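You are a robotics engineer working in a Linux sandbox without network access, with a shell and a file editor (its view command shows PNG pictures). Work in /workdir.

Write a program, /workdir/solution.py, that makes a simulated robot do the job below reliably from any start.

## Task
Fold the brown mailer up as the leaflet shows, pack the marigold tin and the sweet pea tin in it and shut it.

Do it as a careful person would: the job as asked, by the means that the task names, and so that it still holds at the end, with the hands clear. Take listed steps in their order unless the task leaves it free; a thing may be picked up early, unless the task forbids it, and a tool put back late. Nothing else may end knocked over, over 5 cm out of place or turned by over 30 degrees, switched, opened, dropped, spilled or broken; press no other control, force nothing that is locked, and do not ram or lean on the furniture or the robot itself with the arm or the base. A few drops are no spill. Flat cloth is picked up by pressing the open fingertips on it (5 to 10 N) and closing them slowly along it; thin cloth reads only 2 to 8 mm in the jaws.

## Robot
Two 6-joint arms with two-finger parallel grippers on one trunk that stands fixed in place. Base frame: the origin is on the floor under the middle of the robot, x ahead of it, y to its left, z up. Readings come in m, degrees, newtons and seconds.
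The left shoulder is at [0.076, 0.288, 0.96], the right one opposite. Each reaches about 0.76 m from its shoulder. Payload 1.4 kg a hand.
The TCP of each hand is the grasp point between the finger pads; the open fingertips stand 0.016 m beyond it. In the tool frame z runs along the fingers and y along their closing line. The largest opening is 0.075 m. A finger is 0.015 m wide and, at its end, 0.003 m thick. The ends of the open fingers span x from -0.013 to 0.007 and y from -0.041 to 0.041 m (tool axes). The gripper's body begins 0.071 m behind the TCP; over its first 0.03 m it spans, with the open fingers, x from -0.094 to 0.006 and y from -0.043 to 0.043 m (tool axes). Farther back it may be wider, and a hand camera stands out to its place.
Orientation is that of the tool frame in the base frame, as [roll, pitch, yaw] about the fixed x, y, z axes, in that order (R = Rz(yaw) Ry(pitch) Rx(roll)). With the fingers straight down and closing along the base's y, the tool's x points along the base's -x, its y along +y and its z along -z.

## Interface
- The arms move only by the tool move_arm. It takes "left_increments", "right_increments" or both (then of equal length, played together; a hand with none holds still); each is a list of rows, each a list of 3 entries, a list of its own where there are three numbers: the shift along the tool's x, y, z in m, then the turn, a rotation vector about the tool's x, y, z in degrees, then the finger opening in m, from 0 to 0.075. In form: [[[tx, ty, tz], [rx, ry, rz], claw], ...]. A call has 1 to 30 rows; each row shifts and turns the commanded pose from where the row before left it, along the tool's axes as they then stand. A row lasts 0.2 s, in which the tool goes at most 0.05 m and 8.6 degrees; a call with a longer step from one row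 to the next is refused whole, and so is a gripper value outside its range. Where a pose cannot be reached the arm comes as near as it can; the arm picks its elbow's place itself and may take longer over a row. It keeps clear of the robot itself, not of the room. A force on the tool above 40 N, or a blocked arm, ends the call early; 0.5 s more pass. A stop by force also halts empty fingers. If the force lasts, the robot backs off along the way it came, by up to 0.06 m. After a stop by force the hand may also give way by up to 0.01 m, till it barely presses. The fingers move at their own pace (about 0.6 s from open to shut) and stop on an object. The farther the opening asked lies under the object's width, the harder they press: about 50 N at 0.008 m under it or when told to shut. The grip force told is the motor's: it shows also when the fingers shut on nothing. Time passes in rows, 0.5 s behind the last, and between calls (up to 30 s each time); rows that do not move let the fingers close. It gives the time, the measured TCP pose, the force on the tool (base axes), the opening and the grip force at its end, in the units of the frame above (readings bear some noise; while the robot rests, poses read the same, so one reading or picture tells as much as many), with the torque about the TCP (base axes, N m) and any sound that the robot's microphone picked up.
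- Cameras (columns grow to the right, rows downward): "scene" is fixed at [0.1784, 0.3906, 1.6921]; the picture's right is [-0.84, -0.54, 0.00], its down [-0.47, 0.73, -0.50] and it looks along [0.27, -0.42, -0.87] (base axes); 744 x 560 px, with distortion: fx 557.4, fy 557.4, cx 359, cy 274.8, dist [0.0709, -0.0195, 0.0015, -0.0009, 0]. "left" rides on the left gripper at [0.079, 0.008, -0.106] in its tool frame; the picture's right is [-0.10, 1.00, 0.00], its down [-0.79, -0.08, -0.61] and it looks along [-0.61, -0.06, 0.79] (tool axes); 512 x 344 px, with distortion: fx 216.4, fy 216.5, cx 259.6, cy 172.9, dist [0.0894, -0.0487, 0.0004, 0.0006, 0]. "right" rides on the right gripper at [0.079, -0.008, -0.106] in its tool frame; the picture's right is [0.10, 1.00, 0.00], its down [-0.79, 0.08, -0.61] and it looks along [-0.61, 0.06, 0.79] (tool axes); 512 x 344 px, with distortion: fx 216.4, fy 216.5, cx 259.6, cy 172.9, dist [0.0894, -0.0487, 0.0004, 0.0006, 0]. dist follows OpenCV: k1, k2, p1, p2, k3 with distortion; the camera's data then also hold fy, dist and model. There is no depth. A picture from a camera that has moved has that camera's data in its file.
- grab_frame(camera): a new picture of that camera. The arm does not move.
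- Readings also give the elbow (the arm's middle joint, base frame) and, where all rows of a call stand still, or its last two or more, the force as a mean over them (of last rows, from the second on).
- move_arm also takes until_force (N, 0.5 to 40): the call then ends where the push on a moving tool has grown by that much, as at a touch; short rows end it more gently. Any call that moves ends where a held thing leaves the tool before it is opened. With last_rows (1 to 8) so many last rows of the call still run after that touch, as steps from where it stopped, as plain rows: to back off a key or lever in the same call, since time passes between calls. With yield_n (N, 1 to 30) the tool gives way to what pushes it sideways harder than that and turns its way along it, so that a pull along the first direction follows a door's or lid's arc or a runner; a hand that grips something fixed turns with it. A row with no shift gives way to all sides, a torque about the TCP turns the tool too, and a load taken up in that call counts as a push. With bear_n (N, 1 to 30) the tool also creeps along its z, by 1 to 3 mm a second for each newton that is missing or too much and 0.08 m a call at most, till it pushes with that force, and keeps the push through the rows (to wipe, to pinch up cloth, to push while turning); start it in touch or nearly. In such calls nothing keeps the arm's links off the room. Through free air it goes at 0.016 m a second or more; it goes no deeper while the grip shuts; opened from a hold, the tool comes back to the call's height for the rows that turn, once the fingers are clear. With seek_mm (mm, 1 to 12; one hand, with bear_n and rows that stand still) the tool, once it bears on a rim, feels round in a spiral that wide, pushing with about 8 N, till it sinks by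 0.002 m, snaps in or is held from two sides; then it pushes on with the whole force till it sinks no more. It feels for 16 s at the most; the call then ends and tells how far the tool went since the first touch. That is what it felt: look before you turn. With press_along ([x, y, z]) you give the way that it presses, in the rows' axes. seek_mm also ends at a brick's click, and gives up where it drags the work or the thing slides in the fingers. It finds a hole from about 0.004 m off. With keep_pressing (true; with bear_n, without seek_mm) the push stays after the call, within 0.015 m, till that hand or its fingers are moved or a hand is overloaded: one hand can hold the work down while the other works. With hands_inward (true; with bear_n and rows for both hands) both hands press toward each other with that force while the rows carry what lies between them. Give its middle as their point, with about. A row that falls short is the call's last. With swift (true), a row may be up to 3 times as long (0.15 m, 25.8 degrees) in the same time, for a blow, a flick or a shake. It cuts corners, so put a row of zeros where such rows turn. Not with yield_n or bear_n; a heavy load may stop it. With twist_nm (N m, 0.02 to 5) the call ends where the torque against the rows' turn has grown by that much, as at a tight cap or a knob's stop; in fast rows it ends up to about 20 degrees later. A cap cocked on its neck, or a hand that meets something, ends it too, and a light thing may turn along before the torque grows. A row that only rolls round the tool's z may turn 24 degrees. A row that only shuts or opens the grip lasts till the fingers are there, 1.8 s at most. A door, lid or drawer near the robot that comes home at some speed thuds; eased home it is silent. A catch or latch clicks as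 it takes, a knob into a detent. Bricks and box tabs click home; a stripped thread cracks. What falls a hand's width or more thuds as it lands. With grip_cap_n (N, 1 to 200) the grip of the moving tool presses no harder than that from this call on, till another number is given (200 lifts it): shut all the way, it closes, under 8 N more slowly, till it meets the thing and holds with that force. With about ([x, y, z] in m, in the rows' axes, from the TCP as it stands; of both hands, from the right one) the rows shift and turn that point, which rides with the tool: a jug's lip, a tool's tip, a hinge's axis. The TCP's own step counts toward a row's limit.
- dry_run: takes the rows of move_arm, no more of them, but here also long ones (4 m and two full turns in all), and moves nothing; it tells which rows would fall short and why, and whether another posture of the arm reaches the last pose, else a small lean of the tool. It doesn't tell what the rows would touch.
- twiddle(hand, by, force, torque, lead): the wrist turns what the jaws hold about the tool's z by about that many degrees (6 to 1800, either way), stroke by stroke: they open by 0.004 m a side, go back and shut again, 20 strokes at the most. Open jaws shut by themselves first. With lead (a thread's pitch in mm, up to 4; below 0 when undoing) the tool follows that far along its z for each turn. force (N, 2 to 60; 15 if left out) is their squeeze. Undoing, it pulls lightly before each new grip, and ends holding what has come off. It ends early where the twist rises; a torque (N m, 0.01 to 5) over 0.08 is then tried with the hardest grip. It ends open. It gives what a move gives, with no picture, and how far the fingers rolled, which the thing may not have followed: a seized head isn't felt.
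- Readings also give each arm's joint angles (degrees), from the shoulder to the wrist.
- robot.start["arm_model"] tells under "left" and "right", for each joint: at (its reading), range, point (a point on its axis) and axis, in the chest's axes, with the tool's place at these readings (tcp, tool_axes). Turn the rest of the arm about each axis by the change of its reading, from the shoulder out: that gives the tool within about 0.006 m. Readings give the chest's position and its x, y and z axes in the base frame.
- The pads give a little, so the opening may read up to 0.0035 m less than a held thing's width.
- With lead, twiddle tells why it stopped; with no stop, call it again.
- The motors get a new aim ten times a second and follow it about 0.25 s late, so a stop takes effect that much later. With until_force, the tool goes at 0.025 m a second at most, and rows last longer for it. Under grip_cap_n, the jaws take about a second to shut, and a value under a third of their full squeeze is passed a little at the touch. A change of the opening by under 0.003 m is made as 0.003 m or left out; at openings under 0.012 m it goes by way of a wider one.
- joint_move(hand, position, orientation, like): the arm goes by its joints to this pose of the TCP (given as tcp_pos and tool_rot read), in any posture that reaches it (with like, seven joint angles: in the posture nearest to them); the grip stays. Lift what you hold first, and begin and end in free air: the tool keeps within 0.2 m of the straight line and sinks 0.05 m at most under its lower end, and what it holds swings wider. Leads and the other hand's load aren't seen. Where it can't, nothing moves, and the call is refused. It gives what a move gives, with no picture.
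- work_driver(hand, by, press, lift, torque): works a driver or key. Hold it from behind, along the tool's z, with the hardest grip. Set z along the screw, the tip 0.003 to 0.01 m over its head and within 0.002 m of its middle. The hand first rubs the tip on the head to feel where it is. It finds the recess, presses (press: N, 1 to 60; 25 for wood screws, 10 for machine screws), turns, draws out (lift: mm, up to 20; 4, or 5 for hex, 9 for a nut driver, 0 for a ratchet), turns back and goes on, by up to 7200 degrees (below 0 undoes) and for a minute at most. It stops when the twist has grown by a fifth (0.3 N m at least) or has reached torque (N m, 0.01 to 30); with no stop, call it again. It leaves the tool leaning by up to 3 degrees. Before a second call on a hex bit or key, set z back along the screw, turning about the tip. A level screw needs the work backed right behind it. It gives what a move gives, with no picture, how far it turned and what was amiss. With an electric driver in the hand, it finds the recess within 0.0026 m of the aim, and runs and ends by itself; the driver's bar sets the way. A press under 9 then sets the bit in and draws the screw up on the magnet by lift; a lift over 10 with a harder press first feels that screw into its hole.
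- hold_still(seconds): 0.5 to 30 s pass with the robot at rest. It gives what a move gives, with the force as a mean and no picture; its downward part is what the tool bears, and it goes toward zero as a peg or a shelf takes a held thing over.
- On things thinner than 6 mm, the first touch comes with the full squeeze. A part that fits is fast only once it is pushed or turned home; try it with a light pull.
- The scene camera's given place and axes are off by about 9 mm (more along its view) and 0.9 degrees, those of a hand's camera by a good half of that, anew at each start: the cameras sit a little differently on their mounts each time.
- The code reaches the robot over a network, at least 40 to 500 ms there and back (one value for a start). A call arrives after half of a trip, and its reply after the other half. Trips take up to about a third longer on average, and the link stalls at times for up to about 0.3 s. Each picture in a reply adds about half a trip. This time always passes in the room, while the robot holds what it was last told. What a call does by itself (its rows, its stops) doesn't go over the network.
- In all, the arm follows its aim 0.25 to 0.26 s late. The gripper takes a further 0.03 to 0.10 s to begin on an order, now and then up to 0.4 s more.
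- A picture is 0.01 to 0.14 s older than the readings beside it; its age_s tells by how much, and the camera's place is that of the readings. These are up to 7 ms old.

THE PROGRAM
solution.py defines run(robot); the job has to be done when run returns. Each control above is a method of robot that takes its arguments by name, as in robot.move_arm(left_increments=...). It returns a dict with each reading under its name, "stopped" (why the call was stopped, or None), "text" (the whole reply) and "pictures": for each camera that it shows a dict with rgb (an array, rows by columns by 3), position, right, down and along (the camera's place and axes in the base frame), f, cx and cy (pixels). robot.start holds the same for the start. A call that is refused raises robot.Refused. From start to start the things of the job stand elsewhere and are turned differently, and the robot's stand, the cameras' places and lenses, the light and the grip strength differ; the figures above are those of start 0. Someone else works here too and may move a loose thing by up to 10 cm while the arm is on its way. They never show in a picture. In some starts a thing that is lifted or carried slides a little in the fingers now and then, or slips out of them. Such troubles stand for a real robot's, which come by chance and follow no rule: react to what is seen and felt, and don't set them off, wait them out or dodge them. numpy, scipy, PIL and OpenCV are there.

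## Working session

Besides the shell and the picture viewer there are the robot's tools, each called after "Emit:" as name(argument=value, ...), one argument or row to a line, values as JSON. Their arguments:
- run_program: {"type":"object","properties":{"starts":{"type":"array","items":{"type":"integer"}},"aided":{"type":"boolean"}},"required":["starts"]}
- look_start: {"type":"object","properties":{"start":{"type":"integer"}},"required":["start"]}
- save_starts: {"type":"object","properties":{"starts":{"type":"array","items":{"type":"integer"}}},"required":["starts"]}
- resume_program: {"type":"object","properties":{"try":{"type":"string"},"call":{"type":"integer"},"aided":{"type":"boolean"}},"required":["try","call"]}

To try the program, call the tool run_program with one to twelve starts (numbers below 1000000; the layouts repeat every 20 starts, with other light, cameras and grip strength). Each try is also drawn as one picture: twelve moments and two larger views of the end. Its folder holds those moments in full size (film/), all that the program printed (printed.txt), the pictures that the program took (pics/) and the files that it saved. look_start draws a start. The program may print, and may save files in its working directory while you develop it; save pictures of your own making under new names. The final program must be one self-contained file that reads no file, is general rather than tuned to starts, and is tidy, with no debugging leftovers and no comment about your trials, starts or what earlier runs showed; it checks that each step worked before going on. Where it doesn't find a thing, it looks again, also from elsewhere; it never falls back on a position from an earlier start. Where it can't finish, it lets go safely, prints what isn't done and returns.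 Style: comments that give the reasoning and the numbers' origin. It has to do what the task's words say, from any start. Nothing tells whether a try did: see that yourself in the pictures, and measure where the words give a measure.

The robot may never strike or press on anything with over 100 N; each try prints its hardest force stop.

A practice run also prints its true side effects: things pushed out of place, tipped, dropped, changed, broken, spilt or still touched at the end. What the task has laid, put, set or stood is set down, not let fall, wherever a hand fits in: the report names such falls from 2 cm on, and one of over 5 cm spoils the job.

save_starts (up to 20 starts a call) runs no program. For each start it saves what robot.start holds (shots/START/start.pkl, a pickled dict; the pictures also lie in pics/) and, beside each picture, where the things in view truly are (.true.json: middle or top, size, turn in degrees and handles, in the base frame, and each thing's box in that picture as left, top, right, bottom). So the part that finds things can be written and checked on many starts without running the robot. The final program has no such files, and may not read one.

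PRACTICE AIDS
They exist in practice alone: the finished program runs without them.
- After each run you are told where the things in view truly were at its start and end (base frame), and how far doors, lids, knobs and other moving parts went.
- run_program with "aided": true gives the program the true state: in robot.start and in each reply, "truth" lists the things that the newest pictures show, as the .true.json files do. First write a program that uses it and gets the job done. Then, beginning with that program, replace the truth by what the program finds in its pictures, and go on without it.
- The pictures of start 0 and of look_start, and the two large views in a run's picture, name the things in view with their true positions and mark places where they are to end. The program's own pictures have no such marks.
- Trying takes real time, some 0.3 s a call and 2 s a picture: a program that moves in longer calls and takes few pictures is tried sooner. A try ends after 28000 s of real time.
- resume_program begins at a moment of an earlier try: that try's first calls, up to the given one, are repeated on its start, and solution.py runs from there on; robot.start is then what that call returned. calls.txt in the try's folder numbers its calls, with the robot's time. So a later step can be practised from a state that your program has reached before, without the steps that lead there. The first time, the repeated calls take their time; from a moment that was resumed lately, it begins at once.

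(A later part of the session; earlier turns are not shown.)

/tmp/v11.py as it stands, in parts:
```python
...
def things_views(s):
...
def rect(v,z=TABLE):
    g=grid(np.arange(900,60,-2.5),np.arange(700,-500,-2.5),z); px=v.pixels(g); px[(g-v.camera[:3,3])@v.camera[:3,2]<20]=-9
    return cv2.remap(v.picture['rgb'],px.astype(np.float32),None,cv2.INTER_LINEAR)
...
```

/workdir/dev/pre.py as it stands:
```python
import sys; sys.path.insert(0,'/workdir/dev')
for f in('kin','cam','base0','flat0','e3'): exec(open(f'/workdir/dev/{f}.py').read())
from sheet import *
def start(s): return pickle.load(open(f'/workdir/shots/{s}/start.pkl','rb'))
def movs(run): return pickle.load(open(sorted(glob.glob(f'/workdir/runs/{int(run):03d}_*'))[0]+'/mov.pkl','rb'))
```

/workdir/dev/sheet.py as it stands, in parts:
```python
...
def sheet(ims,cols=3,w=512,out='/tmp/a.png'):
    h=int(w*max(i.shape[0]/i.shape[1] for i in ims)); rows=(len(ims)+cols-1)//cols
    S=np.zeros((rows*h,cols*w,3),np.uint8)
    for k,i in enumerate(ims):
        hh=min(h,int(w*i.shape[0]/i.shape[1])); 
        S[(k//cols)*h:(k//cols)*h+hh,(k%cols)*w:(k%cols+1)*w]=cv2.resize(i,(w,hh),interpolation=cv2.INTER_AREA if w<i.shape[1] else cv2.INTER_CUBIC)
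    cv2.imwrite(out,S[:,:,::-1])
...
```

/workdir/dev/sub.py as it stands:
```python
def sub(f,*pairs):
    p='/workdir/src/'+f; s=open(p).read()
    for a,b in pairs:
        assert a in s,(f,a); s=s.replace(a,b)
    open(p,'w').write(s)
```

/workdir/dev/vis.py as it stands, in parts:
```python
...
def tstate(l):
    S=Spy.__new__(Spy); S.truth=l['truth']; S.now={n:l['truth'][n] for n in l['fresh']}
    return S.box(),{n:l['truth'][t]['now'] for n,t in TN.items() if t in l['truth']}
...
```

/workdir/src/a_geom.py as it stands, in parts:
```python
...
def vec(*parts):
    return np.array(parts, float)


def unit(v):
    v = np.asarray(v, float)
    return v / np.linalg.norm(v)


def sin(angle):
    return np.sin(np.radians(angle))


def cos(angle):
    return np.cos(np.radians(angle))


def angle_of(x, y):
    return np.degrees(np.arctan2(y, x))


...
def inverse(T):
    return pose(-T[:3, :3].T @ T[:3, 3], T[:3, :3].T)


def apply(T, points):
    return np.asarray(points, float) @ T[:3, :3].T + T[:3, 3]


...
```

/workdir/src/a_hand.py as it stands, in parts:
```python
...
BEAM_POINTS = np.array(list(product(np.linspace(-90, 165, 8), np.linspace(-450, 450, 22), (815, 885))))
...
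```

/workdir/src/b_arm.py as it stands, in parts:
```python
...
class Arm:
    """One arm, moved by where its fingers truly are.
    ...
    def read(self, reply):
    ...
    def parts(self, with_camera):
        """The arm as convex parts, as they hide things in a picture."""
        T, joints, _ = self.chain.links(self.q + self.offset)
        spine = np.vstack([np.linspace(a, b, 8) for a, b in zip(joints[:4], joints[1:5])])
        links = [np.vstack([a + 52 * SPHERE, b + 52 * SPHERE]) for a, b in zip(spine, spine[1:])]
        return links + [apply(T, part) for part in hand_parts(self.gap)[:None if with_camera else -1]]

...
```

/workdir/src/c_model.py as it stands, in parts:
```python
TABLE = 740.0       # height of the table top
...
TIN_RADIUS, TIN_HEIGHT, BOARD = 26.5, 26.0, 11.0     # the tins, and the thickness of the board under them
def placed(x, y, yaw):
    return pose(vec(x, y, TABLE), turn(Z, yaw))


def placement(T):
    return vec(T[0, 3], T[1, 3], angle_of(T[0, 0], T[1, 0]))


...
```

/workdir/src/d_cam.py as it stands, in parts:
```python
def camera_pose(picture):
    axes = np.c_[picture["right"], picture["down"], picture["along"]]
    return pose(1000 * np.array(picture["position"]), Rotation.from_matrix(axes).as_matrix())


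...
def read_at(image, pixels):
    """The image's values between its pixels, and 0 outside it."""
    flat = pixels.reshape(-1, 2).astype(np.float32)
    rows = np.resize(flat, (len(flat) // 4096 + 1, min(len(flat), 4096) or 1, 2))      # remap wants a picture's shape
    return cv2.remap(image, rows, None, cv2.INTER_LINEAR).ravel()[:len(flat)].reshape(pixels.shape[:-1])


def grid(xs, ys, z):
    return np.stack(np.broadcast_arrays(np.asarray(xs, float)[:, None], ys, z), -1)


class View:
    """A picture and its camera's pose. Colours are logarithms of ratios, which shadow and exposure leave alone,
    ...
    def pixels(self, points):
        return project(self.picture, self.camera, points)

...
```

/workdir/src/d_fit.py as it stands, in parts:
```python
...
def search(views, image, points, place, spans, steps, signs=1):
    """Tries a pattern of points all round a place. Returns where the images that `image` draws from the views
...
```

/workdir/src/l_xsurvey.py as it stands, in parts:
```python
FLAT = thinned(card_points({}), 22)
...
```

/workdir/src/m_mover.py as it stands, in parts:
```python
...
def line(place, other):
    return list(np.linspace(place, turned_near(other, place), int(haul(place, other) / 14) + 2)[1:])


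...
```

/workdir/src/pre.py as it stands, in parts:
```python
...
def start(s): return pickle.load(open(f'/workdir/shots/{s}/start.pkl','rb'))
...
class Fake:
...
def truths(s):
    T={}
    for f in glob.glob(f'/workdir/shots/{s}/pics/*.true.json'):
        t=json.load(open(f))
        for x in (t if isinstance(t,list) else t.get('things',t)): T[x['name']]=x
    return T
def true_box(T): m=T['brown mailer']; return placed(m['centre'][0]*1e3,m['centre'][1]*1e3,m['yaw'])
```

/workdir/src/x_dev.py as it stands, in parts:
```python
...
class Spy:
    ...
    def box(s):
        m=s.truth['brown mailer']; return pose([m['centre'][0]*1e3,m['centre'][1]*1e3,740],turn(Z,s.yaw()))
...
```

```bash
cd /workdir/src; cat x_dev.py z1.py t5.py t3.py pre.py; cat ../dev/vis.py ../dev/mockbot.py; cat /tmp/v11.py
```

```text
import pickle, base64, zlib
np.set_printoptions(precision=1, suppress=True, linewidth=200)
class Spy:
    def __init__(s, robot): s.r=robot; s.start=robot.start; s.Refused=robot.Refused; s.n=0; s.log=[]; s.pics=[]; s.truth={}; s.arms={}; s.note(robot.start); s.tag=''
    def note(s, r):
        s.now={t['name'].replace('brown mailer ',''):t for t in r.get('truth') or []}; s.truth.update(s.now)
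    def __getattr__(s, name):
        f=getattr(s.r,name)
        def g(**kw):
            r=f(**kw); s.n+=1; s.note(r)
            for l in r.get('text','').split('\n'):
                if any(w in l.lower() for w in('click','thud','sound','heard','crack')): print('SOUND',s.n,l[:150],[k for k in r if any(w in k+str(r[k] if k not in('text','pictures','truth') else '') for w in('click','thud','sound'))])
            if name=='grab_frame':
                s.pics.append(dict(cam=kw['camera'],tag=s.tag,n=s.n,pic=r['pictures'][kw['camera']],truth=dict(s.truth),fresh=list(s.now),arms={h:dict(q=a.q.copy(),told=a.told.copy(),T=a.pose(),gap=a.gap,mount=getattr(a,'mount',None)) for h,a in s.arms.items()}))
            elif name!='dry_run':
                s.log.append(dict(n=s.n,name=name,kw={k:v for k,v in kw.items() if 'incr' not in k},hand=[k[:-11] for k in kw if 'incr' in k],cmd={h:a.command.copy() for h,a in s.arms.items()},aim={h:a.aim.copy() for h,a in s.arms.items()},way={h:a.way.copy() for h,a in s.arms.items()},r={k:v for k,v in r.items() if k not in('truth','text','pictures')}))
            return r
        return g
    def angles(s):
        return ' '.join('%s=%.0f'%(''.join(w[0] for w in n.split()),t['now']) for n,t in s.now.items() if 'now' in t and abs(t['now'])>.5)
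    def box(s):
        m=s.truth['brown mailer']; return pose([m['centre'][0]*1e3,m['centre'][1]*1e3,740],turn(Z,s.yaw()))
    def yaw(s):
        y=s.truth['brown mailer']['yaw']; ys=[y]
        for n,o in(('back wall',0),('front wall',180),('left outer wall',-90),('right outer wall',90),('lid',0),('tuck flap',0)):
            if n in s.now: a=s.now[n]['axis']; ys.append(y+(np.degrees(np.arctan2(a[1],a[0]))+o-y+180)%360-180)
        return np.median(ys)
    def save(s):
        pickle.dump(s.pics,open('log.pkl','wb')); pickle.dump(s.log,open('mov.pkl','wb'))
def hand(yaw=0, lean=(0,0)):
    return from_rotvec([-lean[1],lean[0],0])@turn(Z,yaw)@np.diag([-1.,1,-1])
def tip(p,R,pt=(0,0,16)): return pose(np.array(p,float)-R@np.array(pt,float),R)
def checkpoint(R,name,obj):
    arms={h:{k:v for k,v in a.__dict__.items() if k not in('robot','chain','partner')}|{'chain':a.chain.__dict__} for h,a in R.arms.items()}
    pickle.dump(dict(n=R.n,arms=arms,obj=obj,truth=R.truth),open('ck_%s.pkl'%name,'wb')); print('CK',name,R.n)
def restore(robot):
    ck=pickle.loads(zlib.decompress(base64.b64decode(CK))); R=Spy(robot); R.n=ck['n']; R.truth={**ck['truth'],**R.truth}
    for h,d in ck['arms'].items():
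        a=Arm.__new__(Arm); a.__dict__.update(d); a.robot=R; a.push=np.r_[a.push,0,0,0][:6]; a.chain=Chain.__new__(Chain); a.chain.__dict__.update(d['chain']); R.arms[h]=a
    R.arms['left'].partner=R.arms['right']; R.arms['right'].partner=R.arms['left']
    return R,ck['obj']
def snap(R,cam,tag=''):
    R.tag=tag; return R.grab_frame(camera=cam)['pictures'][cam]
class W: pass
def mock(): return type(W.R.r).__name__=='Mock'
TN={'front':'front wall','back':'back wall','lid':'lid','tuck':'tuck flap'}
for s_ in('left','right'): TN.update({s_+' outer':s_+' outer wall',s_+' top':s_+' wall top',s_+' inner':s_+' inner wall',s_+' wing':s_+' lid wing',s_+' front ear':s_+' front ear',s_+' back ear':s_+' back ear'})
def short(n): return ''.join(w[0] for w in n.split())
def state():
    R=W.R; return ' '.join('%s=%.0f'%(short(n),R.truth[t]['now']) for n,t in TN.items() if t in R.now and abs(R.truth[t]['now']-W.last.get(n,0))>1.5 and not W.last.update({n:R.truth[t]['now']}))
def tell(g,run):
    a=g.arm; B=g.bench; d=placement(inverse(B.box)@W.K@W.R.box()); snd=[v for k,v in W.R.log[-1]['r'].items() if 'heard' in k]; k=(g.stroke.runs[run] if isinstance(run,str) else run)[-1]
    print(W.R.n,run if isinstance(run,str) else '.','lag',np.round(k.frame[:3,3]-g.tip()),'g%.1f/%.0f'%(a.gap,a.grip),'F',np.round(B.box[:3,:3].T@a.force),state(),np.round(d) if abs(d).max()>1.5 else '',W.R.truth['brown mailer']['tilt'] or '',*snd)
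_play,_come=Grip.play,Grip.come
def play_(g,run,*a,**k):
    _play(g,run,*a,**k)
    if W.loud and not(isinstance(run,str) and run in('near','away')): tell(g,run)
def come_(g): R=g.G[:3,:3]; print(g.arm.hand,'up',np.round(-R[:,2],2).tolist(),'x',np.round(R[:,0],1).tolist(),'at',np.round(apply(g.G,16*Z))); _come(g)
Grip.play,Grip.come=play_,come_; W.loud=True
class Dev(Job):
    def truth(B):
        if mock(): return
        B.box=W.K@W.R.box(); B.angles={n:W.R.truth[t]['now'] for n,t in TN.items() if t in W.R.truth}
    def aim_at_box(B,arm): snap(W.R,arm.hand,'aim'); B.truth()
    def inspect(B):
        for a in B.arms.values(): B.park(a)
        for c in('left','right','scene'): snap(W.R,c,'inspect')
        B.truth(); print('box',placement(B.box),state())
    def do(B,make,work,later=(),**guess):
        g,h=B.arrange(make,later); work(B.begin(g,h)); B.end(g,h)
        if mock(): B.angles.update({k.replace('_',' '):v for k,v in guess.items()})
def begin(robot):
    R,obj=restore(robot); W.R=R; W.K=obj['K'] if isinstance(obj,dict) else obj@inverse(R.box())
    B=Dev.__new__(Dev); B.robot=R; B.arms=R.arms; B.charts={}; B.latched=2
    for a in R.arms.values():
        a.unsure=getattr(a,'unsure',False); a.clicks=0; a.load=np.zeros((0,3)); c=a.chain; T,up,ax=c.links(vec(0,0,0,0,90,0)); c.upright=np.array(up); c.sense=ax[0][2]; c.wrist=apply(inverse(T),vec(*c.upright[5,:2],c.upright[4,2]))
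    B.box=W.K@R.box(); B.angles={n:R.truth[t]['now'] for n,t in TN.items() if t in R.truth}; W.last=dict(B.angles)
    c=lambda n:apply(W.K,np.array(R.truth[n]['centre'])*1e3)[:2]
    B.things={n:Thing(placed(*c(n),0),vec(0,0),TIN_RADIUS,BOARD+TIN_HEIGHT) for n in('marigold tin','sweet pea tin')}
    B.things['board']=Thing(placed(*c('seed tin board'),R.truth['seed tin board']['yaw']),vec(55,100),0,BOARD)
    B.things['leaflet']=Thing(placed(356+290+60,76,0),vec(60,230),0,300); B.edge=206
    return R,B,R.arms['left'],R.arms['right']
def ck(name): checkpoint(W.R,name,dict(K=W.K))
def run(robot):
    R=Spy(robot); B=Surveyor(R); R.arms=B.arms; notes=[]; cb=B.camera_on_blank
    def cob(v): r=cb(v); notes.append('%.1f/%.0f/%.0f%s'%(*B.note,'' if r else '!')); return r
    B.camera_on_blank=cob
    try:
        B.survey(); print(*notes); print('box',placement(B.box),placement(R.box()))
        for a in B.arms.values():
            d=np.array([difference(a.chain.forward(s[1]+a.offset)@a.mount,B.box@s[2]) for s in B.shots if s[0] is a])
            print(a.offset,difference(a.given_mount,a.mount),'%.1f'%a.extra,'rms',np.round(np.sqrt((d**2).mean(0)),2).tolist())
        c=B.box[:3,3]; R.tag='things'
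        for a in B.arms.values(): B.park(a)
        L,Rt=B.arms.values()
        for t,a in(((230,80,0),L),((-120,50,0),L),((90,-300,0),Rt),((230,-120,0),Rt)):
            B.park(a.partner); B.look_at(np.maximum(c+t,(200,-999,0)),[a],(340,400,460))
        B.park(Rt); B.look('scene')
        pickle.dump(dict(box=B.box,casts=B.casts,shots=[(s[0].hand,*s[1:]) for s in B.shots],touches=[(s[0].hand,*s[1:]) for s in B.touches],arms={h:(a.offset,a.mount,a.extra) for h,a in B.arms.items()}),open('cal.pkl','wb'))
    finally: R.save()
def run(robot):
    R,B,L,Rt=begin(robot); W.loud=False
    try:
        for n in('marigold tin','sweet pea tin'): B.things.pop(n)
        B.arrange(lambda:lid_step({**B.angles,'lid':25}),[]); B.do(lambda:lower_step(B.angles),B.lower_lid,lid=25); ck('lowered')
        g,h=B.arrange(lambda:lid_step(B.angles),[]); B.begin(g,h); g.play('near',step=15,free=True); g.arm.settle(); D=g.stroke.runs['draw']
        for ks in [D[:4],D[4:8],D[8:10],D[10:12],D[12:14],D[14:]]+[[k] for k in g.stroke.runs['press']+g.stroke.runs['away'][1:]]:
            g.play(ks,step=5); snap(R,'scene'); snap(R,g.arm.hand); T=R.truth
            A=dict(back=T['back wall']['now'],lid=T['lid']['now'],tuck=T['tuck flap']['now'])
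            print(R.n,np.round(list(ks[-1].angles.values())),list(A.values()),ks[-1].frame[:3,3]-g.tip(),'%.0f/%.0f'%(g.arm.gap,g.arm.grip),placement(inverse(B.box)@W.K@R.box()),g.arm.clicks)
        B.end(g,h); R.hold_still(seconds=10); snap(R,'scene'); print(R.truth['lid']['now']); ck('shut')
    finally: R.save()
import sys,glob,json; sys.path.insert(0,'/workdir/dev')
for f in sorted(glob.glob('/workdir/src/[a-w]_*.py'))+['/workdir/src/x_dev.py']: exec(compile(open(f).read(),f,'exec'))
from sheet import sheet
def start(s): return pickle.load(open(f'/workdir/shots/{s}/start.pkl','rb'))
def rdir(run): return sorted(glob.glob(f'/workdir/runs/{int(run):03d}_*'))[0] if str(run).isdigit() else sorted(glob.glob(f'/workdir/runs/{run}*'))[0]
def movs(run): return pickle.load(open(rdir(run)+'/mov.pkl','rb'))
def load(run): return pickle.load(open(rdir(run)+'/log.pkl','rb'))
class Fake:
    def __init__(s,n): s.start=start(n)
def truths(s):
    T={}
    for f in glob.glob(f'/workdir/shots/{s}/pics/*.true.json'):
        t=json.load(open(f))
        for x in (t if isinstance(t,list) else t.get('things',t)): T[x['name']]=x
    return T
def true_box(T): m=T['brown mailer']; return placed(m['centre'][0]*1e3,m['centre'][1]*1e3,m['yaw'])
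exec(open('/workdir/src/pre.py').read()); import time
TN={'front':'front wall','back':'back wall','lid':'lid','tuck':'tuck flap'}
for s_ in('left','right'): TN.update({s_+' outer':s_+' outer wall',s_+' top':s_+' wall top',s_+' inner':s_+' inner wall',s_+' wing':s_+' lid wing',s_+' front ear':s_+' front ear',s_+' back ear':s_+' back ear'})
short=lambda n:''.join(w[0] for w in n.split())
def mkview(l,A,cast=None,doubt=None):
    p=l['pic']
    for h,a in A.items(): a.q=l['arms'][h]['q']; a.gap=l['arms'][h]['gap']; a.offset=a.chain.solve(l['arms'][h]['T'],a.q)[0]-a.q
    cam=l.get('camera'); cam=cam if cam is not None else camera_pose(p) if l['cam']=='scene' else l['arms'][l['cam']]['T']@l['arms'][l['cam']]['mount']
    return View(p,cam,doubt or((8,.8) if l['cam']=='scene' else (1,.25)),[BEAM_POINTS]+[x for h,a in A.items() for x in a.parts(h!=l['cam'])],cast)
def tstate(l):
    S=Spy.__new__(Spy); S.truth=l['truth']; S.now={n:l['truth'][n] for n in l['fresh']}
    return S.box(),{n:l['truth'][t]['now'] for n,t in TN.items() if t in l['truth']}
def tint(v):
    im=v.picture['rgb'].astype(float)*.6; im[...,0]+=100*np.maximum(v.evidence,0); im[...,2]+=100*(1-v.known); return im.astype(np.uint8)
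def overlay(v,S,crop=True,size=500):
    seen,slope,miss,clear,w=S.edges(v,2); at=v.pixels(S.points[seen]); im=v.picture['rgb']; H,Wd=im.shape[:2]; x0,y0,x1,y1=0,0,Wd,H
    if crop and len(at):
        c=(at.min(0)+at.max(0))/2; h=max(np.ptp(at[:,0])/2,np.ptp(at[:,1])*.72,50)+12; x0,x1,y0,y1=[int(x) for x in(max(c[0]-h,0),min(c[0]+h,Wd),max(c[1]-h*.7,0),min(c[1]+h*.7,H))]
    k=min(size/(x1-x0),size*.7/(y1-y0)); im=cv2.resize(im[y0:y1,x0:x1],None,fx=k,fy=k,interpolation=cv2.INTER_CUBIC); out=np.zeros((int(size*.7)+1,size+1,3),np.uint8); out[:im.shape[0],:im.shape[1]]=im
    for p,c in zip(at,clear): cv2.circle(out,tuple(np.round(((p-(x0,y0)+.5)*k-.5)*4).astype(int)),4,(0,255,0) if c>.4 else (255,0,255),-1,cv2.LINE_AA,2)
    return out
def diffs(S,box,A,lim=3): return ' '.join('%s%+.0f'%(short(n),S.angles.get(n,0)-A[n]) for n in A if abs(S.angles.get(n,0)-A[n])>lim)
# kinematic stand-in with drawn pictures: catches Python errors before a real try
import sys,os,pickle,runpy,io,contextlib,numpy as np,cv2,time,glob,json
from scipy.spatial.transform import Rotation
g=runpy.run_path('/workdir/solution.py')['run'].__globals__; globals().update({k:v for k,v in g.items() if not k.startswith('__')})
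class Mock:
    mock=True; Refused=Exception
    def __init__(s,n):
        s.st=st=pickle.load(open(f'/workdir/shots/{n}/start.pkl','rb')); s.start=st; s.T={}; s.q={}; s.op={}; s.ch={}; s.mount={}; s.t=0; s.calls=0; s.npics=0; s.tr={}
        for f in glob.glob(f'/workdir/shots/{n}/pics/*.true.json'):
            t=json.load(open(f)); s.tr.update({x['name']:x for x in (t if isinstance(t,list) else t.get('things',t))})
        for h in('left','right'): a=Arm(s,h); s.T[h],s.q[h],s.op[h],s.ch[h],s.mount[h]=a.told,a.q,.075,a.chain,a.mount
        m=s.tr['brown mailer']; s.box=placed(m['centre'][0]*1e3,m['centre'][1]*1e3,m['yaw']); s.angles={}; st['truth']=list(s.tr.values())
    def reply(s):
        r=dict(stopped=None,text='',t=s.t,truth=list(s.tr.values())); s.calls+=1
        for h,T in s.T.items():
            s.q[h]=s.ch[h].solve(T,s.q[h])[0]
            r.update({h+'_tcp_pos':T[:3,3]/1e3,h+'_tool_rot':Rotation.from_matrix(T[:3,:3]).as_euler('xyz',degrees=True),h+'_joint angles':np.insert(s.q[h],2,0),h+'_wrist_force':[0,0,0],h+'_torque':[0,0,0],h+'_opening':s.op[h],h+'_grasp_force':0})
        return r
    def move_arm(s,**kw):
        for h in s.T:
            for t,r,o in kw.get(h+'_increments',[]):
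                assert np.linalg.norm(t)<=.05 and np.linalg.norm(r)<=8.6 and 0<=o<=.075,(t,r,o)
                s.T[h]=s.T[h]@pose(np.array(t)*1e3,from_rotvec(r)); s.op[h]=o; s.q[h]=s.ch[h].solve(s.T[h],s.q[h])[0]; s.t+=.2
        s.t+=.8; return s.reply()
    def joint_move(s,hand,position,orientation,**kw):
        s.T[hand]=pose(np.array(position)*1e3,Rotation.from_euler('xyz',orientation,degrees=True).as_matrix()); return s.reply()
    def hold_still(s,**kw): s.t+=kw['seconds']; return s.reply()
    def dry_run(s,**kw): return {}
    def grab_frame(s,camera):
        p=dict(s.st['pictures'][camera]); s.npics+=1
        if camera!='scene':
            C=s.T[camera]@s.mount[camera]; p.update(position=C[:3,3]/1e3,right=C[:3,0],down=C[:3,1],along=C[:3,2]); im=np.full_like(p['rgb'],190)
            def poly(P,col):
                P=P[(P-C[:3,3])@C[:3,2]>15]
                if len(P)>2: cv2.fillPoly(im,[np.round(8*np.clip(project(p,C,P),-3000,3000)).astype(np.int32)],col,cv2.LINE_AA,3)
            for n,T in panel_poses(s.angles).items(): poly(apply(s.box@T,RIMS[n]),(200,168,130))
            for sd in(-1,1): poly(apply(s.T[camera],[(6.2,sd*(s.op[camera]*500+y),z) for y,z in((0,16),(2.4,16),(25,-45),(0,-45))]),(50,50,50))
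            p['rgb']=im
        return dict(pictures={camera:p},truth=list(s.tr.values()))
os.makedirs('/tmp/mock',exist_ok=True); os.chdir('/tmp/mock')
Arm.settle=lambda s,tolerance=0:None; Arm.learn=lambda s,b:None; Arm.command_for=lambda s,q,push:s.chain.forward(q)
if __name__=='__main__':
  for n in map(int,sys.argv[1:] or[17]):
    M=Mock(n); t=time.time()
    try: run(M)
    except Exception:
        import traceback; e=sys.exc_info(); print([(f.name,f.line[:100]) for f in traceback.extract_tb(e[2])][-3:],repr(e[1]))
    print('mock',n,'sim %.0f s, %d calls, %d pics, cpu %.0f s'%(M.t,M.calls,M.npics,time.time()-t))
exec(open('/workdir/dev/vis.py').read())
def things_views(s):
    L=load(f'071_start{s}'); F=Fake(s); B=Surveyor(F); A={h:Arm(F,h) for h in('left','right')}; casts={}; V=[]
    shots=[(B.arms[x[0]],x[1],inverse(tstate(L[5])[0])@x[2],*x[3:7]) for x in pickle.load(open('/tmp/shots.pkl','rb'))[s]]; B.box=calibrate(shots,[],tstate(L[5])[0])
    for l in L:
        a=B.arms.get(l['cam']); l['camera']=a.chain.forward(a.chain.solve(camera_pose(l['pic'])@inverse(a.given_mount),l['arms'][l['cam']]['q'])[0]+a.offset)@a.mount if a else camera_pose(l['pic'])
        v=mkview(l,A,casts.get(l['cam'])); casts[l['cam']]=v.cast; v.cam=l['cam']
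        if l['cam']=='scene': r=B.camera_on_blank(copy(v)); v.camera=B.box@r[0] if r else v.camera
        V.append(v)
    return B,V,L
def rect(v,z=TABLE):
    g=grid(np.arange(900,60,-2.5),np.arange(700,-500,-2.5),z); px=v.pixels(g); px[(g-v.camera[:3,3])@v.camera[:3,2]<20]=-9
    return cv2.remap(v.picture['rgb'],px.astype(np.float32),None,cv2.INTER_LINEAR)
if __name__=='__main__':
    ims=[]
    for s in(3,9,19):
        B,V,L=things_views(s); ims+=[rect(v) for v in (V[-5],V[-4],V[-3],V[-1])]
    sheet(ims,4,440)
```

```bash
cd /workdir; cat > /tmp/w1.py <<'E'
exec(open('/tmp/v11.py').read().split("if __name__")[0])
ims=[]
for s in (3,19):
    B,V,L=things_views(s)
    ims+=[v.picture['rgb'] for v in (V[-5],V[-3],V[-1])]
sheet(ims,3,560)
E
python3 /tmp/w1.py; ls runs | tail -5; ls shots/0 shots/0/pics; python3 -c "
exec(open('/workdir/src/pre.py').read())
for n,t in truths(3).items():
    if 'now' not in t: print(n,{k:v for k,v in t.items() if k!='name'})
"
```

```text
070_start17
071_start1
071_start19
071_start3
071_start9
shots/0:
pics
start.pkl

shots/0/pics:
000_left.json
000_left.png
000_left.true.json
000_right.json
000_right.png
000_right.true.json
000_scene.json
000_scene.png
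000_scene.true.json
brown mailer {'centre': [0.391, 0.16, 0.741], 'size': [0.171, 0.107, 0.002], 'yaw': -121.0, 'tilt': 0, 'foot_top_z': [0.74, 0.742], 'box': [253, 100, 360, 182]}
marigold tin {'centre': [0.411, -0.24, 0.764], 'size': [0.053, 0.053, 0.026], 'yaw': -61.0, 'tilt': 0, 'foot_top_z': [0.751, 0.777], 'box': [82, 159, 120, 188]}
brown mailer inside {'top': [0.394, 0.158, 0.742], 'size': [0.132, 0.081], 'yaw': -121.0}
sweet pea tin {'centre': [0.488, -0.19, 0.764], 'size': [0.053, 0.053, 0.026], 'yaw': -53.0, 'tilt': 0, 'foot_top_z': [0.751, 0.777], 'box': [126, 188, 158, 214]}
```

View /tmp/a.png

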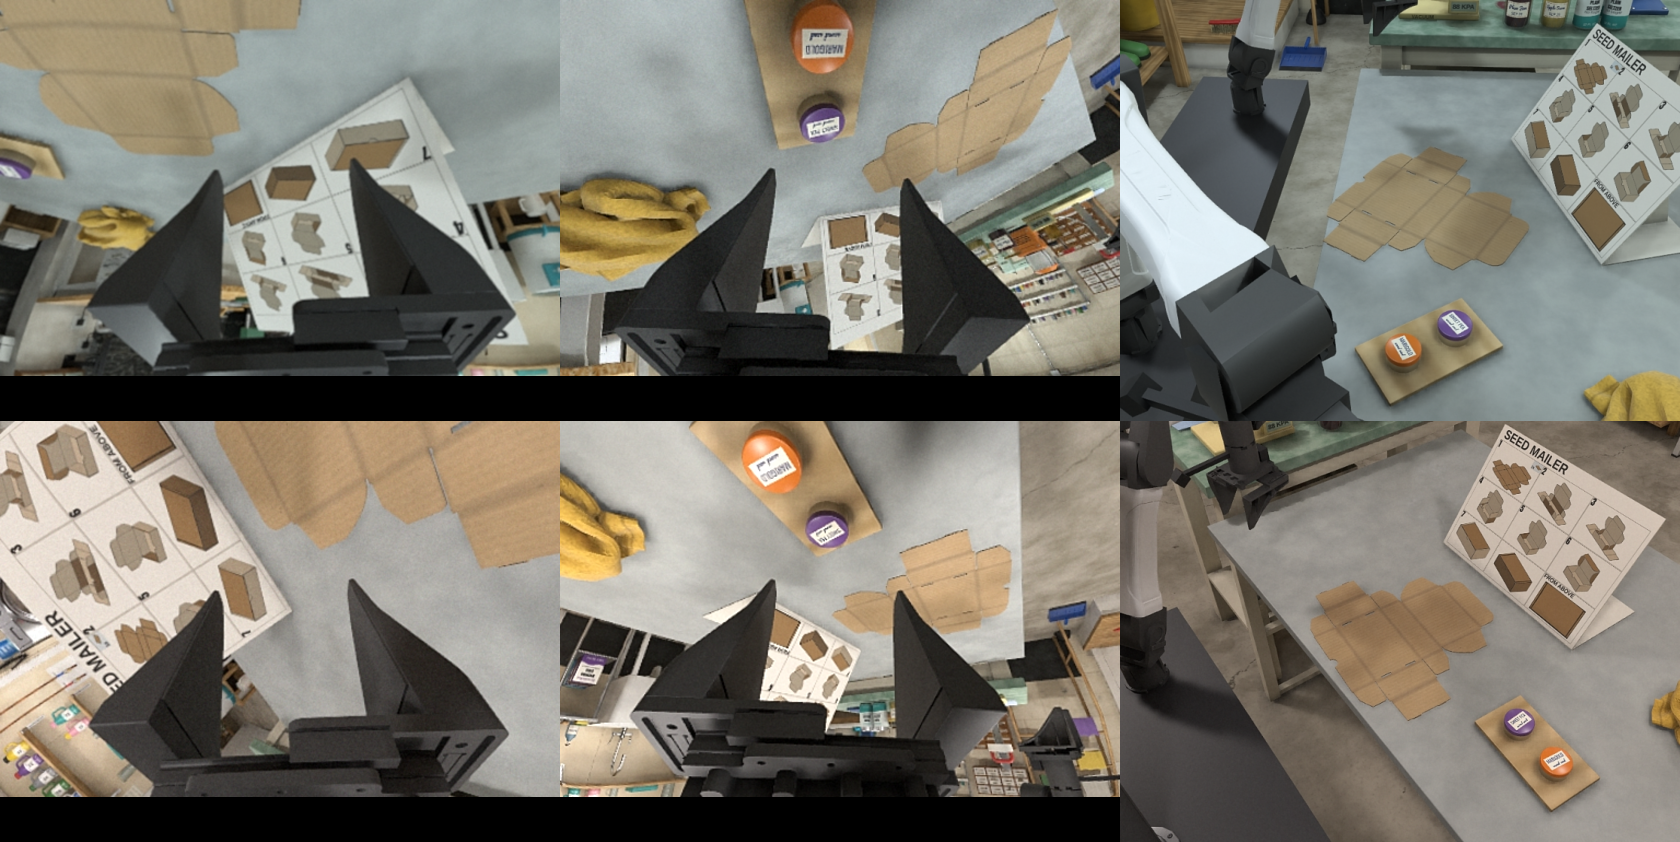

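```bash
cd /workdir; cat > /tmp/w2.py <<'E'
exec(open('/tmp/v11.py').read().split("if __name__")[0])
B,V,L=things_views(19); v=V[-1]
k=744/560
px=np.array([(1446-1120,545-421),(1596-1120,648-421),(1665-1120,519-421),(1506-1120,424-421)])*k
def P(x):
    w,h,lean=x[3:]; loc=np.array([(0,w/2,0),(0,-w/2,0),(h*sin(lean),-w/2,h*cos(lean)),(h*sin(lean),w/2,h*cos(lean))]); return apply(placed(*x[:3]),loc)
r=least_squares(lambda x:(v.pixels(P(x))-px).ravel(),[750,200,0,440,400,20]); print(r.x,r.fun,placement(B.box))
x=r.x; w,h,lean=x[3:]
g=grid(np.arange(h+20,-20,-1.),np.arange(w/2+20,-w/2-20,-1.),0); pts=np.stack([g[...,0]*sin(lean),g[...,1],g[...,0]*cos(lean)],-1)
ims=[cv2.remap(u.picture['rgb'],u.pixels(apply(placed(*x[:3]),pts)).astype(np.float32),None,cv2.INTER_LINEAR) for u in (v,V[-5],V[-2])]
sheet(ims,3,ims[0].shape[1])
# colours
for s in range(20):
    st=start(s); T=truths(s); out=[]
    F=Fake(s); A=[Arm(F,h) for h in('left','right')]
    for cam in('scene','right'):
        p=st['pictures'][cam]; v=View(p,camera_pose(p),(8,1),[BEAM_POINTS]+[x for a in A for x in a.parts(a.hand!=cam)])
        for n in('marigold tin','sweet pea tin'):
            if n not in T: continue
            c=v.pixels(np.array(T[n]['centre'])*1e3).astype(int); R=25 if cam=='scene' else 30
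            if c.min()<R or c[0]>v.light.shape[1]-R or c[1]>v.light.shape[0]-R: continue
            W_,R_=(a[c[1]-R:c[1]+R,c[0]-R:c[0]+R].ravel() for a in(v.warmth,v.redness)); o=np.argsort(-(R_-(.42*W_ if n[0]=='s' else .2*W_)))[20:70]
            out.append('%s%s %.2f %.2f'%(cam[0],n[0],W_[o].mean(),R_[o].mean()))
    if s%2==0: print(s,*out,sep=' | ')
E
python3 /tmp/w2.py
```

```text
[803.  200.4   5.  420.5 292.2  23.1] [ 7.1 -0.9 -8.5 -1.8  8.  -0.6 -7.2  3.4] [460.  236.9 -92. ]
0 | sm 1.10 0.54 | ss -0.02 0.20 | rm 1.11 0.55 | rs -0.17 0.30
2 | sm 1.25 0.57 | ss -0.20 0.31 | rm 1.43 0.62
4 | sm 1.44 0.64 | ss -0.20 0.33 | rm 0.96 0.51 | rs -0.16 0.31
6 | sm 1.06 0.46 | ss -0.15 0.29 | rm 0.21 0.34 | rs -0.10 0.28
8 | sm 0.06 0.06 | ss -0.10 0.32 | rm 1.17 0.57 | rs -0.04 0.32
10 | sm 1.30 0.60 | ss -0.19 0.33 | rs -0.18 0.31
12 | sm 0.59 0.28 | ss 0.03 0.05 | rm 1.27 0.55 | rs -0.17 0.30
14 | sm 1.27 0.58 | ss -0.04 0.26 | rm 0.56 0.47 | rs -0.17 0.31
16 | sm 0.82 0.47 | ss -0.16 0.30 | rm 0.61 0.44
18 | sm 1.30 0.59 | ss 0.01 0.03 | rm 1.15 0.56 | rs -0.09 0.28
```

View /tmp/a.png

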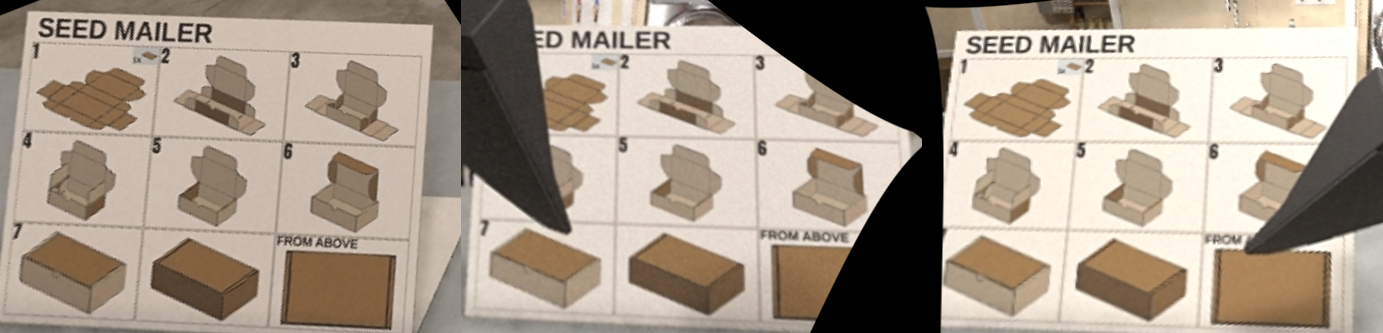

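```bash
cd /workdir; cat > /tmp/w3.py <<'E'
exec(open('/tmp/w2.py').read().split("ims=[")[0])
U=(v,V[-5],V[-2])
F=[[(152,134),(151,137),(157,143)],[(284,138),(294,141),(280,141)],[(141,229),(146,224),(146,230)],[(274,234),(295,227),(275,231)],[(27,12),None,(35,31)],[(432,25),None,(435,27)]]
obs=[[None if f is None else u.pixels(apply(placed(*x[:3]),pts[f[1],f[0]])) for u,f in zip(U,row)] for row in F]
Ps=[]
for row in obs:
    r=least_squares(lambda p:np.concatenate([u.pixels(p)-o for u,o in zip(U,row) if o is not None]),[850,200,900]); print(r.x,r.fun); Ps.append(r.x)
Ps=np.array(Ps); a=unit(Ps[0]-Ps[1]+Ps[2]-Ps[3]+Ps[4]-Ps[5]); up=unit(Ps[4]+Ps[5]-Ps[2]-Ps[3]); print(a*100,up*100,a@up,np.linalg.norm(Ps[4]-Ps[5]))
top=(Ps[4]+Ps[5])/2; Ln=(top[2]-740)/up[2]; foot=top-Ln*up; print(foot,Ln,angle_of(up[2],np.hypot(*up[:2])))
g=grid(np.arange(Ln+20,-20,-1.),np.arange(230,-230,-1.),0); pts=foot+g[...,:1]*up+g[...,1:2]*a
sheet([cv2.remap(u.picture['rgb'],u.pixels(pts).astype(np.float32),None,cv2.INTER_LINEAR) for u in U],3,460)
E
python3 /tmp/w3.py
```

```text
[803.  200.4   5.  420.5 292.2  23.1] [ 7.1 -0.9 -8.5 -1.8  8.  -0.6 -7.2  3.4] [460.  236.9 -92. ]
[870.8 285.4 897.4] [ 1.2  2.1  1.6 -0.6  2.9 -0.5]
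[867.4 149.2 901.8] [-2.   2.3 -0.4  2.5  0.7  2.8]
[825.9 287.1 819.6] [ 1.4  0.6  1.4 -1.3  1.9 -1. ]
[821.2 148.7 827. ] [-0.9  0.5  0.4  0.1  1.   1.2]
[928.2 437.6 997.6] [ 0.4  0.1 -0.  -0.4]
[ 932.9    7.9 1003.1] [ 0.6  1.2  0.9 -0.9]
[  0.5 100.   -2.5] [51.7  2.4 85.5] 0.0051874461301092975 429.78767548609585
[773.1 215.6 740. ] 304.33310060716764 31.18585393174356
```

View /tmp/a.png

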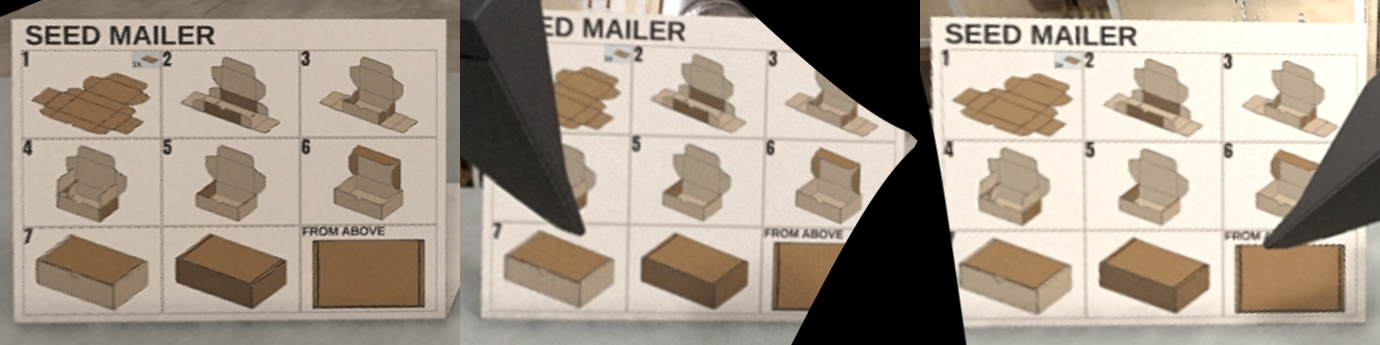

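```bash
cd /workdir/src; cat > e_things.py <<'E'
TINS = ("marigold tin", "sweet pea tin")


def ring(radius, height, count=16):
    return np.array([(radius * cos(a), radius * sin(a), height) for a in np.arange(count) * 360 / count])


def pattern(inside, outside):
    """Points for `search`, with signs that make a perfect match come to 1 in each view."""
    count = len(inside) + len(outside)
    return np.vstack([inside, outside]), np.repeat((count / len(inside), -count / len(outside)), (len(inside), len(outside)))


def narrow_down(views, image, marks, place, *stages):
    for spans, steps in stages:
        place, share = search(views, image, marks[0], place, spans, steps, marks[1])
    return place, share


def lid_colour(name, view):
    """The marigold's lid is orange, which is redder than card or yellow cloth; the sweet pea's is purple."""
    if name == "marigold tin":
        return np.clip((view.warmth - 0.75) / 0.2, 0, 1) * np.clip((view.redness - 0.3 * view.warmth) / 0.08, 0, 1)
    return np.clip((view.redness - 0.42 * view.warmth - 0.14) / 0.12, 0, 1) * (view.warmth < 0.25) * (view.light > -1.7)


def find_tin(name, views, near, span):
    """A lid shows as a ring of colour round its white label. Returns the tin's place, or None."""
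    marks = pattern(ring(23, BOARD + TIN_HEIGHT - 2), ring(38, BOARD + TIN_HEIGHT - 4))
    place, share = narrow_down(views, lambda view: lid_colour(name, view), marks, (*near, 0), ((span, span, 0), (4, 4, 1)))
    marks = pattern(ring(24, BOARD + TIN_HEIGHT - 4, 40), ring(29, BOARD + TIN_HEIGHT - 4, 40))
    finer = narrow_down(views, lambda view: lid_colour(name, view), marks, place, ((5, 5, 0), (0.5, 0.5, 1)))[0]
    return placed(*finer) if share > 0.33 else None


def find_board(views, near):
    """The 110 x 200 mm board under the tins, by its card-coloured rim."""
    rim = lambda u, v: [(a * u, b * v, BOARD) for a, b in product(np.linspace(-1, 1, 7), repeat=2) if 1 in (abs(a), abs(b))]
    return placed(*narrow_down(views, lambda view: view.card, pattern(rim(48, 93), rim(66, 111)), near,
                               ((40, 40, 30), (8, 8, 6)), ((6, 6, 4), (2, 2, 2)))[0])


def find_leaflet(views, near):
    """The middle of the leaflet's foot, or None. The sheet is 434 mm wide and leans back by 30 degrees;
    its nine drawings, 138 mm apart and 88 above each other, are darker than the paper between them."""
    on_sheet = lambda spots: [((up + b) * sin(30), across + a, (up + b) * cos(30))
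                              for across in (-138, 0, 138) for up in (50, 138, 226) for a, b in spots]
    marks = pattern(on_sheet(product((-18, 0, 18), (-14, 4))), on_sheet([(-62, -24), (62, -24), (-62, 8), (62, 8), (50, 36)]))
    place, share = narrow_down(views, lambda view: -np.clip(view.light, -0.8, 0.6) * view.known, marks, near,
                               ((150, 210, 32), (15, 21, 8)), ((15, 18, 6), (5, 6, 2)))
    return placed(*place) if share > 0.2 else None


def find_edge(views, blank):
    """The x of the table's near edge: the line before the blank across which most views change from smooth grey."""
    xs, ys = np.arange(-110, 16, 2.0) + blank[:, 0].min(), np.arange(-300, 301, 10.0)
    best = 0, xs[-1]
    for slant in np.arange(-0.06, 0.061, 0.01):
        spots, total = grid(xs, ys + blank[:, 1].mean(), TABLE) + np.outer(slant * ys, X), 0
        for view in views:
            light, warmth, known = (read_at(image, view.pixels(spots + 5 * X * vec(-1, 1, 3)[:, None, None, None]))
                                    for image in (view.light, view.warmth, view.known))
            step = np.minimum(abs(np.diff(light, axis=0)) + 2 * abs(np.diff(warmth, axis=0)), 0.25)
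            total += ((step[0] - step[1]) * (known.min(0) > 0.9) * (abs(warmth[1]) < 0.12) * (warmth[0] < 0.35)).sum(1)
        best = max(best, (total.max(), xs[total.argmax()] + 150 * abs(slant)))
    return best[1] if best[0] > 4 else xs[-1]


E
sed -i 's/spots = \[\]//' e_things.py
python3 - <<'E'
exec(open('/workdir/dev/sub.py').read())
sub('e_things.py',("on_sheet(product((-18, 0, 18), (-14, 4)))","on_sheet(list(product((-18, 0, 18), (-14, 4))))"))
E
cat > /tmp/w4.py <<'E'
exec(open('/workdir/dev/vis.py').read())
import e_dummy
E
cat > /tmp/w4.py <<'E'
exec(open('/workdir/dev/vis.py').read())
nd=narrow_down; notes=[]
def narrow_down(*a): r=nd(*a); notes.append('%.2f'%r[1]); return r
for s in range(20):
    st=start(s); T=truths(s); F=Fake(s); A=[Arm(F,h) for h in('left','right')]; V={}; notes.clear(); t=time.time()
    for cam,p in st['pictures'].items(): V[cam]=View(p,camera_pose(p),(8,1),[BEAM_POINTS]+[x for a in A for x in a.parts(a.hand!=cam)])
    b=true_box(T); c=placement(b); out=[]
    l=find_leaflet([V['scene']],(c[0]+300,c[1],0)); out.append(None if l is None else placement(l)-c*[1,1,0])
    for n in TINS:
        r=find_tin(n,[V['scene']],c[:2]+(80,-320),200); out.append(None if r is None or n not in T else r[:2,3]-np.array(T[n]['centre'][:2])*1e3)
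    P=apply(b,FLAT); out.append('edge %.0f %.0f'%(find_edge([V['scene']],P)-c[0],P[:,0].min()-c[0]))
    print(s,*out,*notes[:1],*notes[1::2],'%.1f'%(time.time()-t))
E
python3 /tmp/w4.py
```

```text
0 [320. -63.   0.] [19.  18.5] None edge -129 -143 0.53 0.61 0.29 0.1
1 [330.  57. -16.] [-15.   -7.5] [-15.5  -7. ] edge -110 -124 0.55 0.66 0.76 0.1
2 [310. -15. -18.] [  1. -12.] [  3.  -11.5] edge -96 -110 0.54 0.80 0.92 0.1
3 [320.  54.  14.] [10.5 18.5] [11.5 17.5] edge -128 -144 0.56 0.84 0.93 0.1
4 [280. 132.  -4.] [ 0. 16.] [ 1.5 14. ] edge -143 -139 0.54 0.81 0.83 0.1
5 [300. -33.   0.] [-7.  10.5] [-6.5 12.5] edge -129 -109 0.55 0.76 0.92 0.1
6 [305.  36.   4.] [10.5  4.5] [13.   3.5] edge -130 -130 0.50 0.52 0.51 0.1
7 [ 290. -168.  -16.] [-11.5 -21. ] [ -9.5 -17. ] edge -132 -120 0.53 0.67 0.59 0.1
8 [335. -42.  -6.] None [ 8. 17.] edge -109 -123 0.56 0.00 0.81 0.1
9 [385. -21.   6.] [ 33.  -13.5] [ 33.5 -11. ] edge -98 -112 0.48 0.74 0.81 0.1
10 [300.  15.   6.] [-4.5 -8. ] [-3.5  0. ] edge -104 -118 0.51 0.70 0.84 0.1
11 [285. -63.   2.] [-2.5 15. ] [-2.5 12. ] edge -126 -110 0.53 0.80 0.81 0.1
12 [270. 126.   4.] None None edge -116 -130 0.46 0.07 0.00 0.1
13 [315.  36.  -8.] [-15.   41.5] None edge -131 -139 0.54 0.56 0.00 0.1
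14 [275. -42.   2.] [-6.5 23.5] None edge -95 -109 0.47 0.81 0.29 0.1
15 [295.   6. -12.] None None edge -131 -145 0.55 0.01 0.20 0.1
16 [270. -96. -12.] [ 8.5 -6. ] [ 9. -7.] edge -128 -142 0.47 0.58 0.85 0.1
17 [345.  75.  -4.] [ 5. -2.] [ 5. -4.] edge -104 -122 0.44 0.34 0.82 0.1
18 [315. -51.   2.] [-0.5 -9.5] None edge -114 -128 0.44 0.74 0.00 0.1
19 [320. -36.  -2.] [ 2.5 -3.5] [ 5. -3.] edge -114 -111 0.56 0.79 0.81 0.1
```

```bash
cd /workdir/src; python3 - <<'E'
exec(open('/workdir/dev/sub.py').read())
s=open('e_things.py').read(); i=s.index('def find_edge')
s=s[:i]+'''def find_edge(views, blank):
    """The x of the table's near edge: the line before the blank's middle where most views change from smooth grey."""
    xs, ys = blank[0] - np.arange(80, 230, 2.0), np.arange(-350, 351, 10.0)
    best = 0, xs[0]
    for slant in np.arange(-0.06, 0.061, 0.01):
        spots, total = grid(xs, blank[1] + ys, TABLE) + np.outer(slant * ys, X), 0
        for view in views:
            light, warmth, known = (read_at(image, view.pixels(spots + vec(-4, 4, 12)[:, None, None, None] * X))
                                    for image in (view.light, view.warmth, view.known))
            step = np.minimum(abs(np.diff(light, axis=0)) + 2 * abs(np.diff(warmth, axis=0)), 0.25)
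            total += ((step[0] - step[1]) * (known.min(0) > 0.9) * (abs(warmth[1]) < 0.12) * (warmth[0] < 0.35)).sum(1)
        best = max(best, (total.max(), xs[total.argmax()] + 150 * abs(slant)))
    global NOTE; NOTE=best[0]
    return best[1] if best[0] > 4 else xs[0]


'''
open('e_things.py','w').write(s)
E
cat > /tmp/w5.py <<'E'
exec(open('/tmp/v11.py').read().split("if __name__")[0])
ims=[]
for s in (3,9,19):
    B,V,L=things_views(s); c=placement(B.box); K=B.box@inverse(tstate(L[5])[0]); T=L[-1]['truth']
    es=[]
    for U in (V[3:-5],V[3:11],V[-1:],V[-4:-3]): t=time.time(); e=find_edge(U,c); es.append(e); print('%.0f (%.1f) %.1fs'%(e-c[0],NOTE,time.time()-t),end='; ')
    print(placement(find_leaflet(V[3:],(c[0]+300,c[1],0))),placement(find_leaflet(V[-1:],(c[0]+300,c[1],0))))
    for U in (V[-1:],V[-3:-2]):
        ts=[find_tin(n,U,c[:2]+(80,-320),200) for n in TINS]; print([t[:2,3]-apply(K,np.array(T[n]['centre'])*1e3)[:2] for n,t in zip(TINS,ts)],end=' ')
        d=ts[0][:2,3]-ts[1][:2,3]; b=find_board(U,(*(ts[0][:2,3]+ts[1][:2,3])/2,angle_of(*d)+90)); tb=T['seed tin board']; print(placement(b),placement(K@placed(*np.array(tb['centre'][:2])*1e3,tb['yaw'])))
    for v in (V[-4],V[-1]):
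        im=rect(v); cv2.line(im,(0,int((900-es[0])/2.5)),(480,int((900-es[0])/2.5)),(255,0,0)); ims.append(im[130:])
sheet(ims,3,480)
E
python3 /tmp/w5.py
```

```text
-135 (55.6) 0.3s; -135 (29.8) 0.1s; -137 (10.9) 0.0s; -80 (1.5) 0.0s; [696.5 199.9  16. ] [696.5 202.9  16. ]
[array([ 0.3, -5.6]), array([-0.4, -0.9])] [ 459.  -208.8  -57. ] [ 458.5 -209.5  -55.6]
[array([-10.7,   0.4]), array([-10.9,   0.1])] [ 448.2 -209.3  -55.7] [ 458.5 -209.5  -55.6]
-96 (33.4) 0.3s; -96 (10.2) 0.1s; -104 (4.1) 0.0s; -108 (4.3) 0.0s; [644.5 152.8   8. ] [649.5 161.8   6. ]
[array([-10.8,  -4.2]), array([-9. , -0.7])] [ 391.5 -201.4   54.3] [ 399.4 -201.    53.8]
[array([-4.8, -3.7]), array([-3. , -4.7])] [ 395.5 -205.2   54.5] [ 399.4 -201.    53.8]
-118 (70.6) 0.3s; -118 (20.9) 0.1s; -120 (15.8) 0.0s; -127 (6.2) 0.0s; [775.  215.9   0. ] [775.  215.9   0. ]
[array([-2.7, -3. ]), array([-1. , -2.2])] [ 552.3 -132.1   -3.6] [ 558.6 -125.    -0.4]
[array([-7.2, -5.5]), array([-7. , -5.2])] [ 551.  -132.9    1.4] [ 558.6 -125.    -0.4]
```

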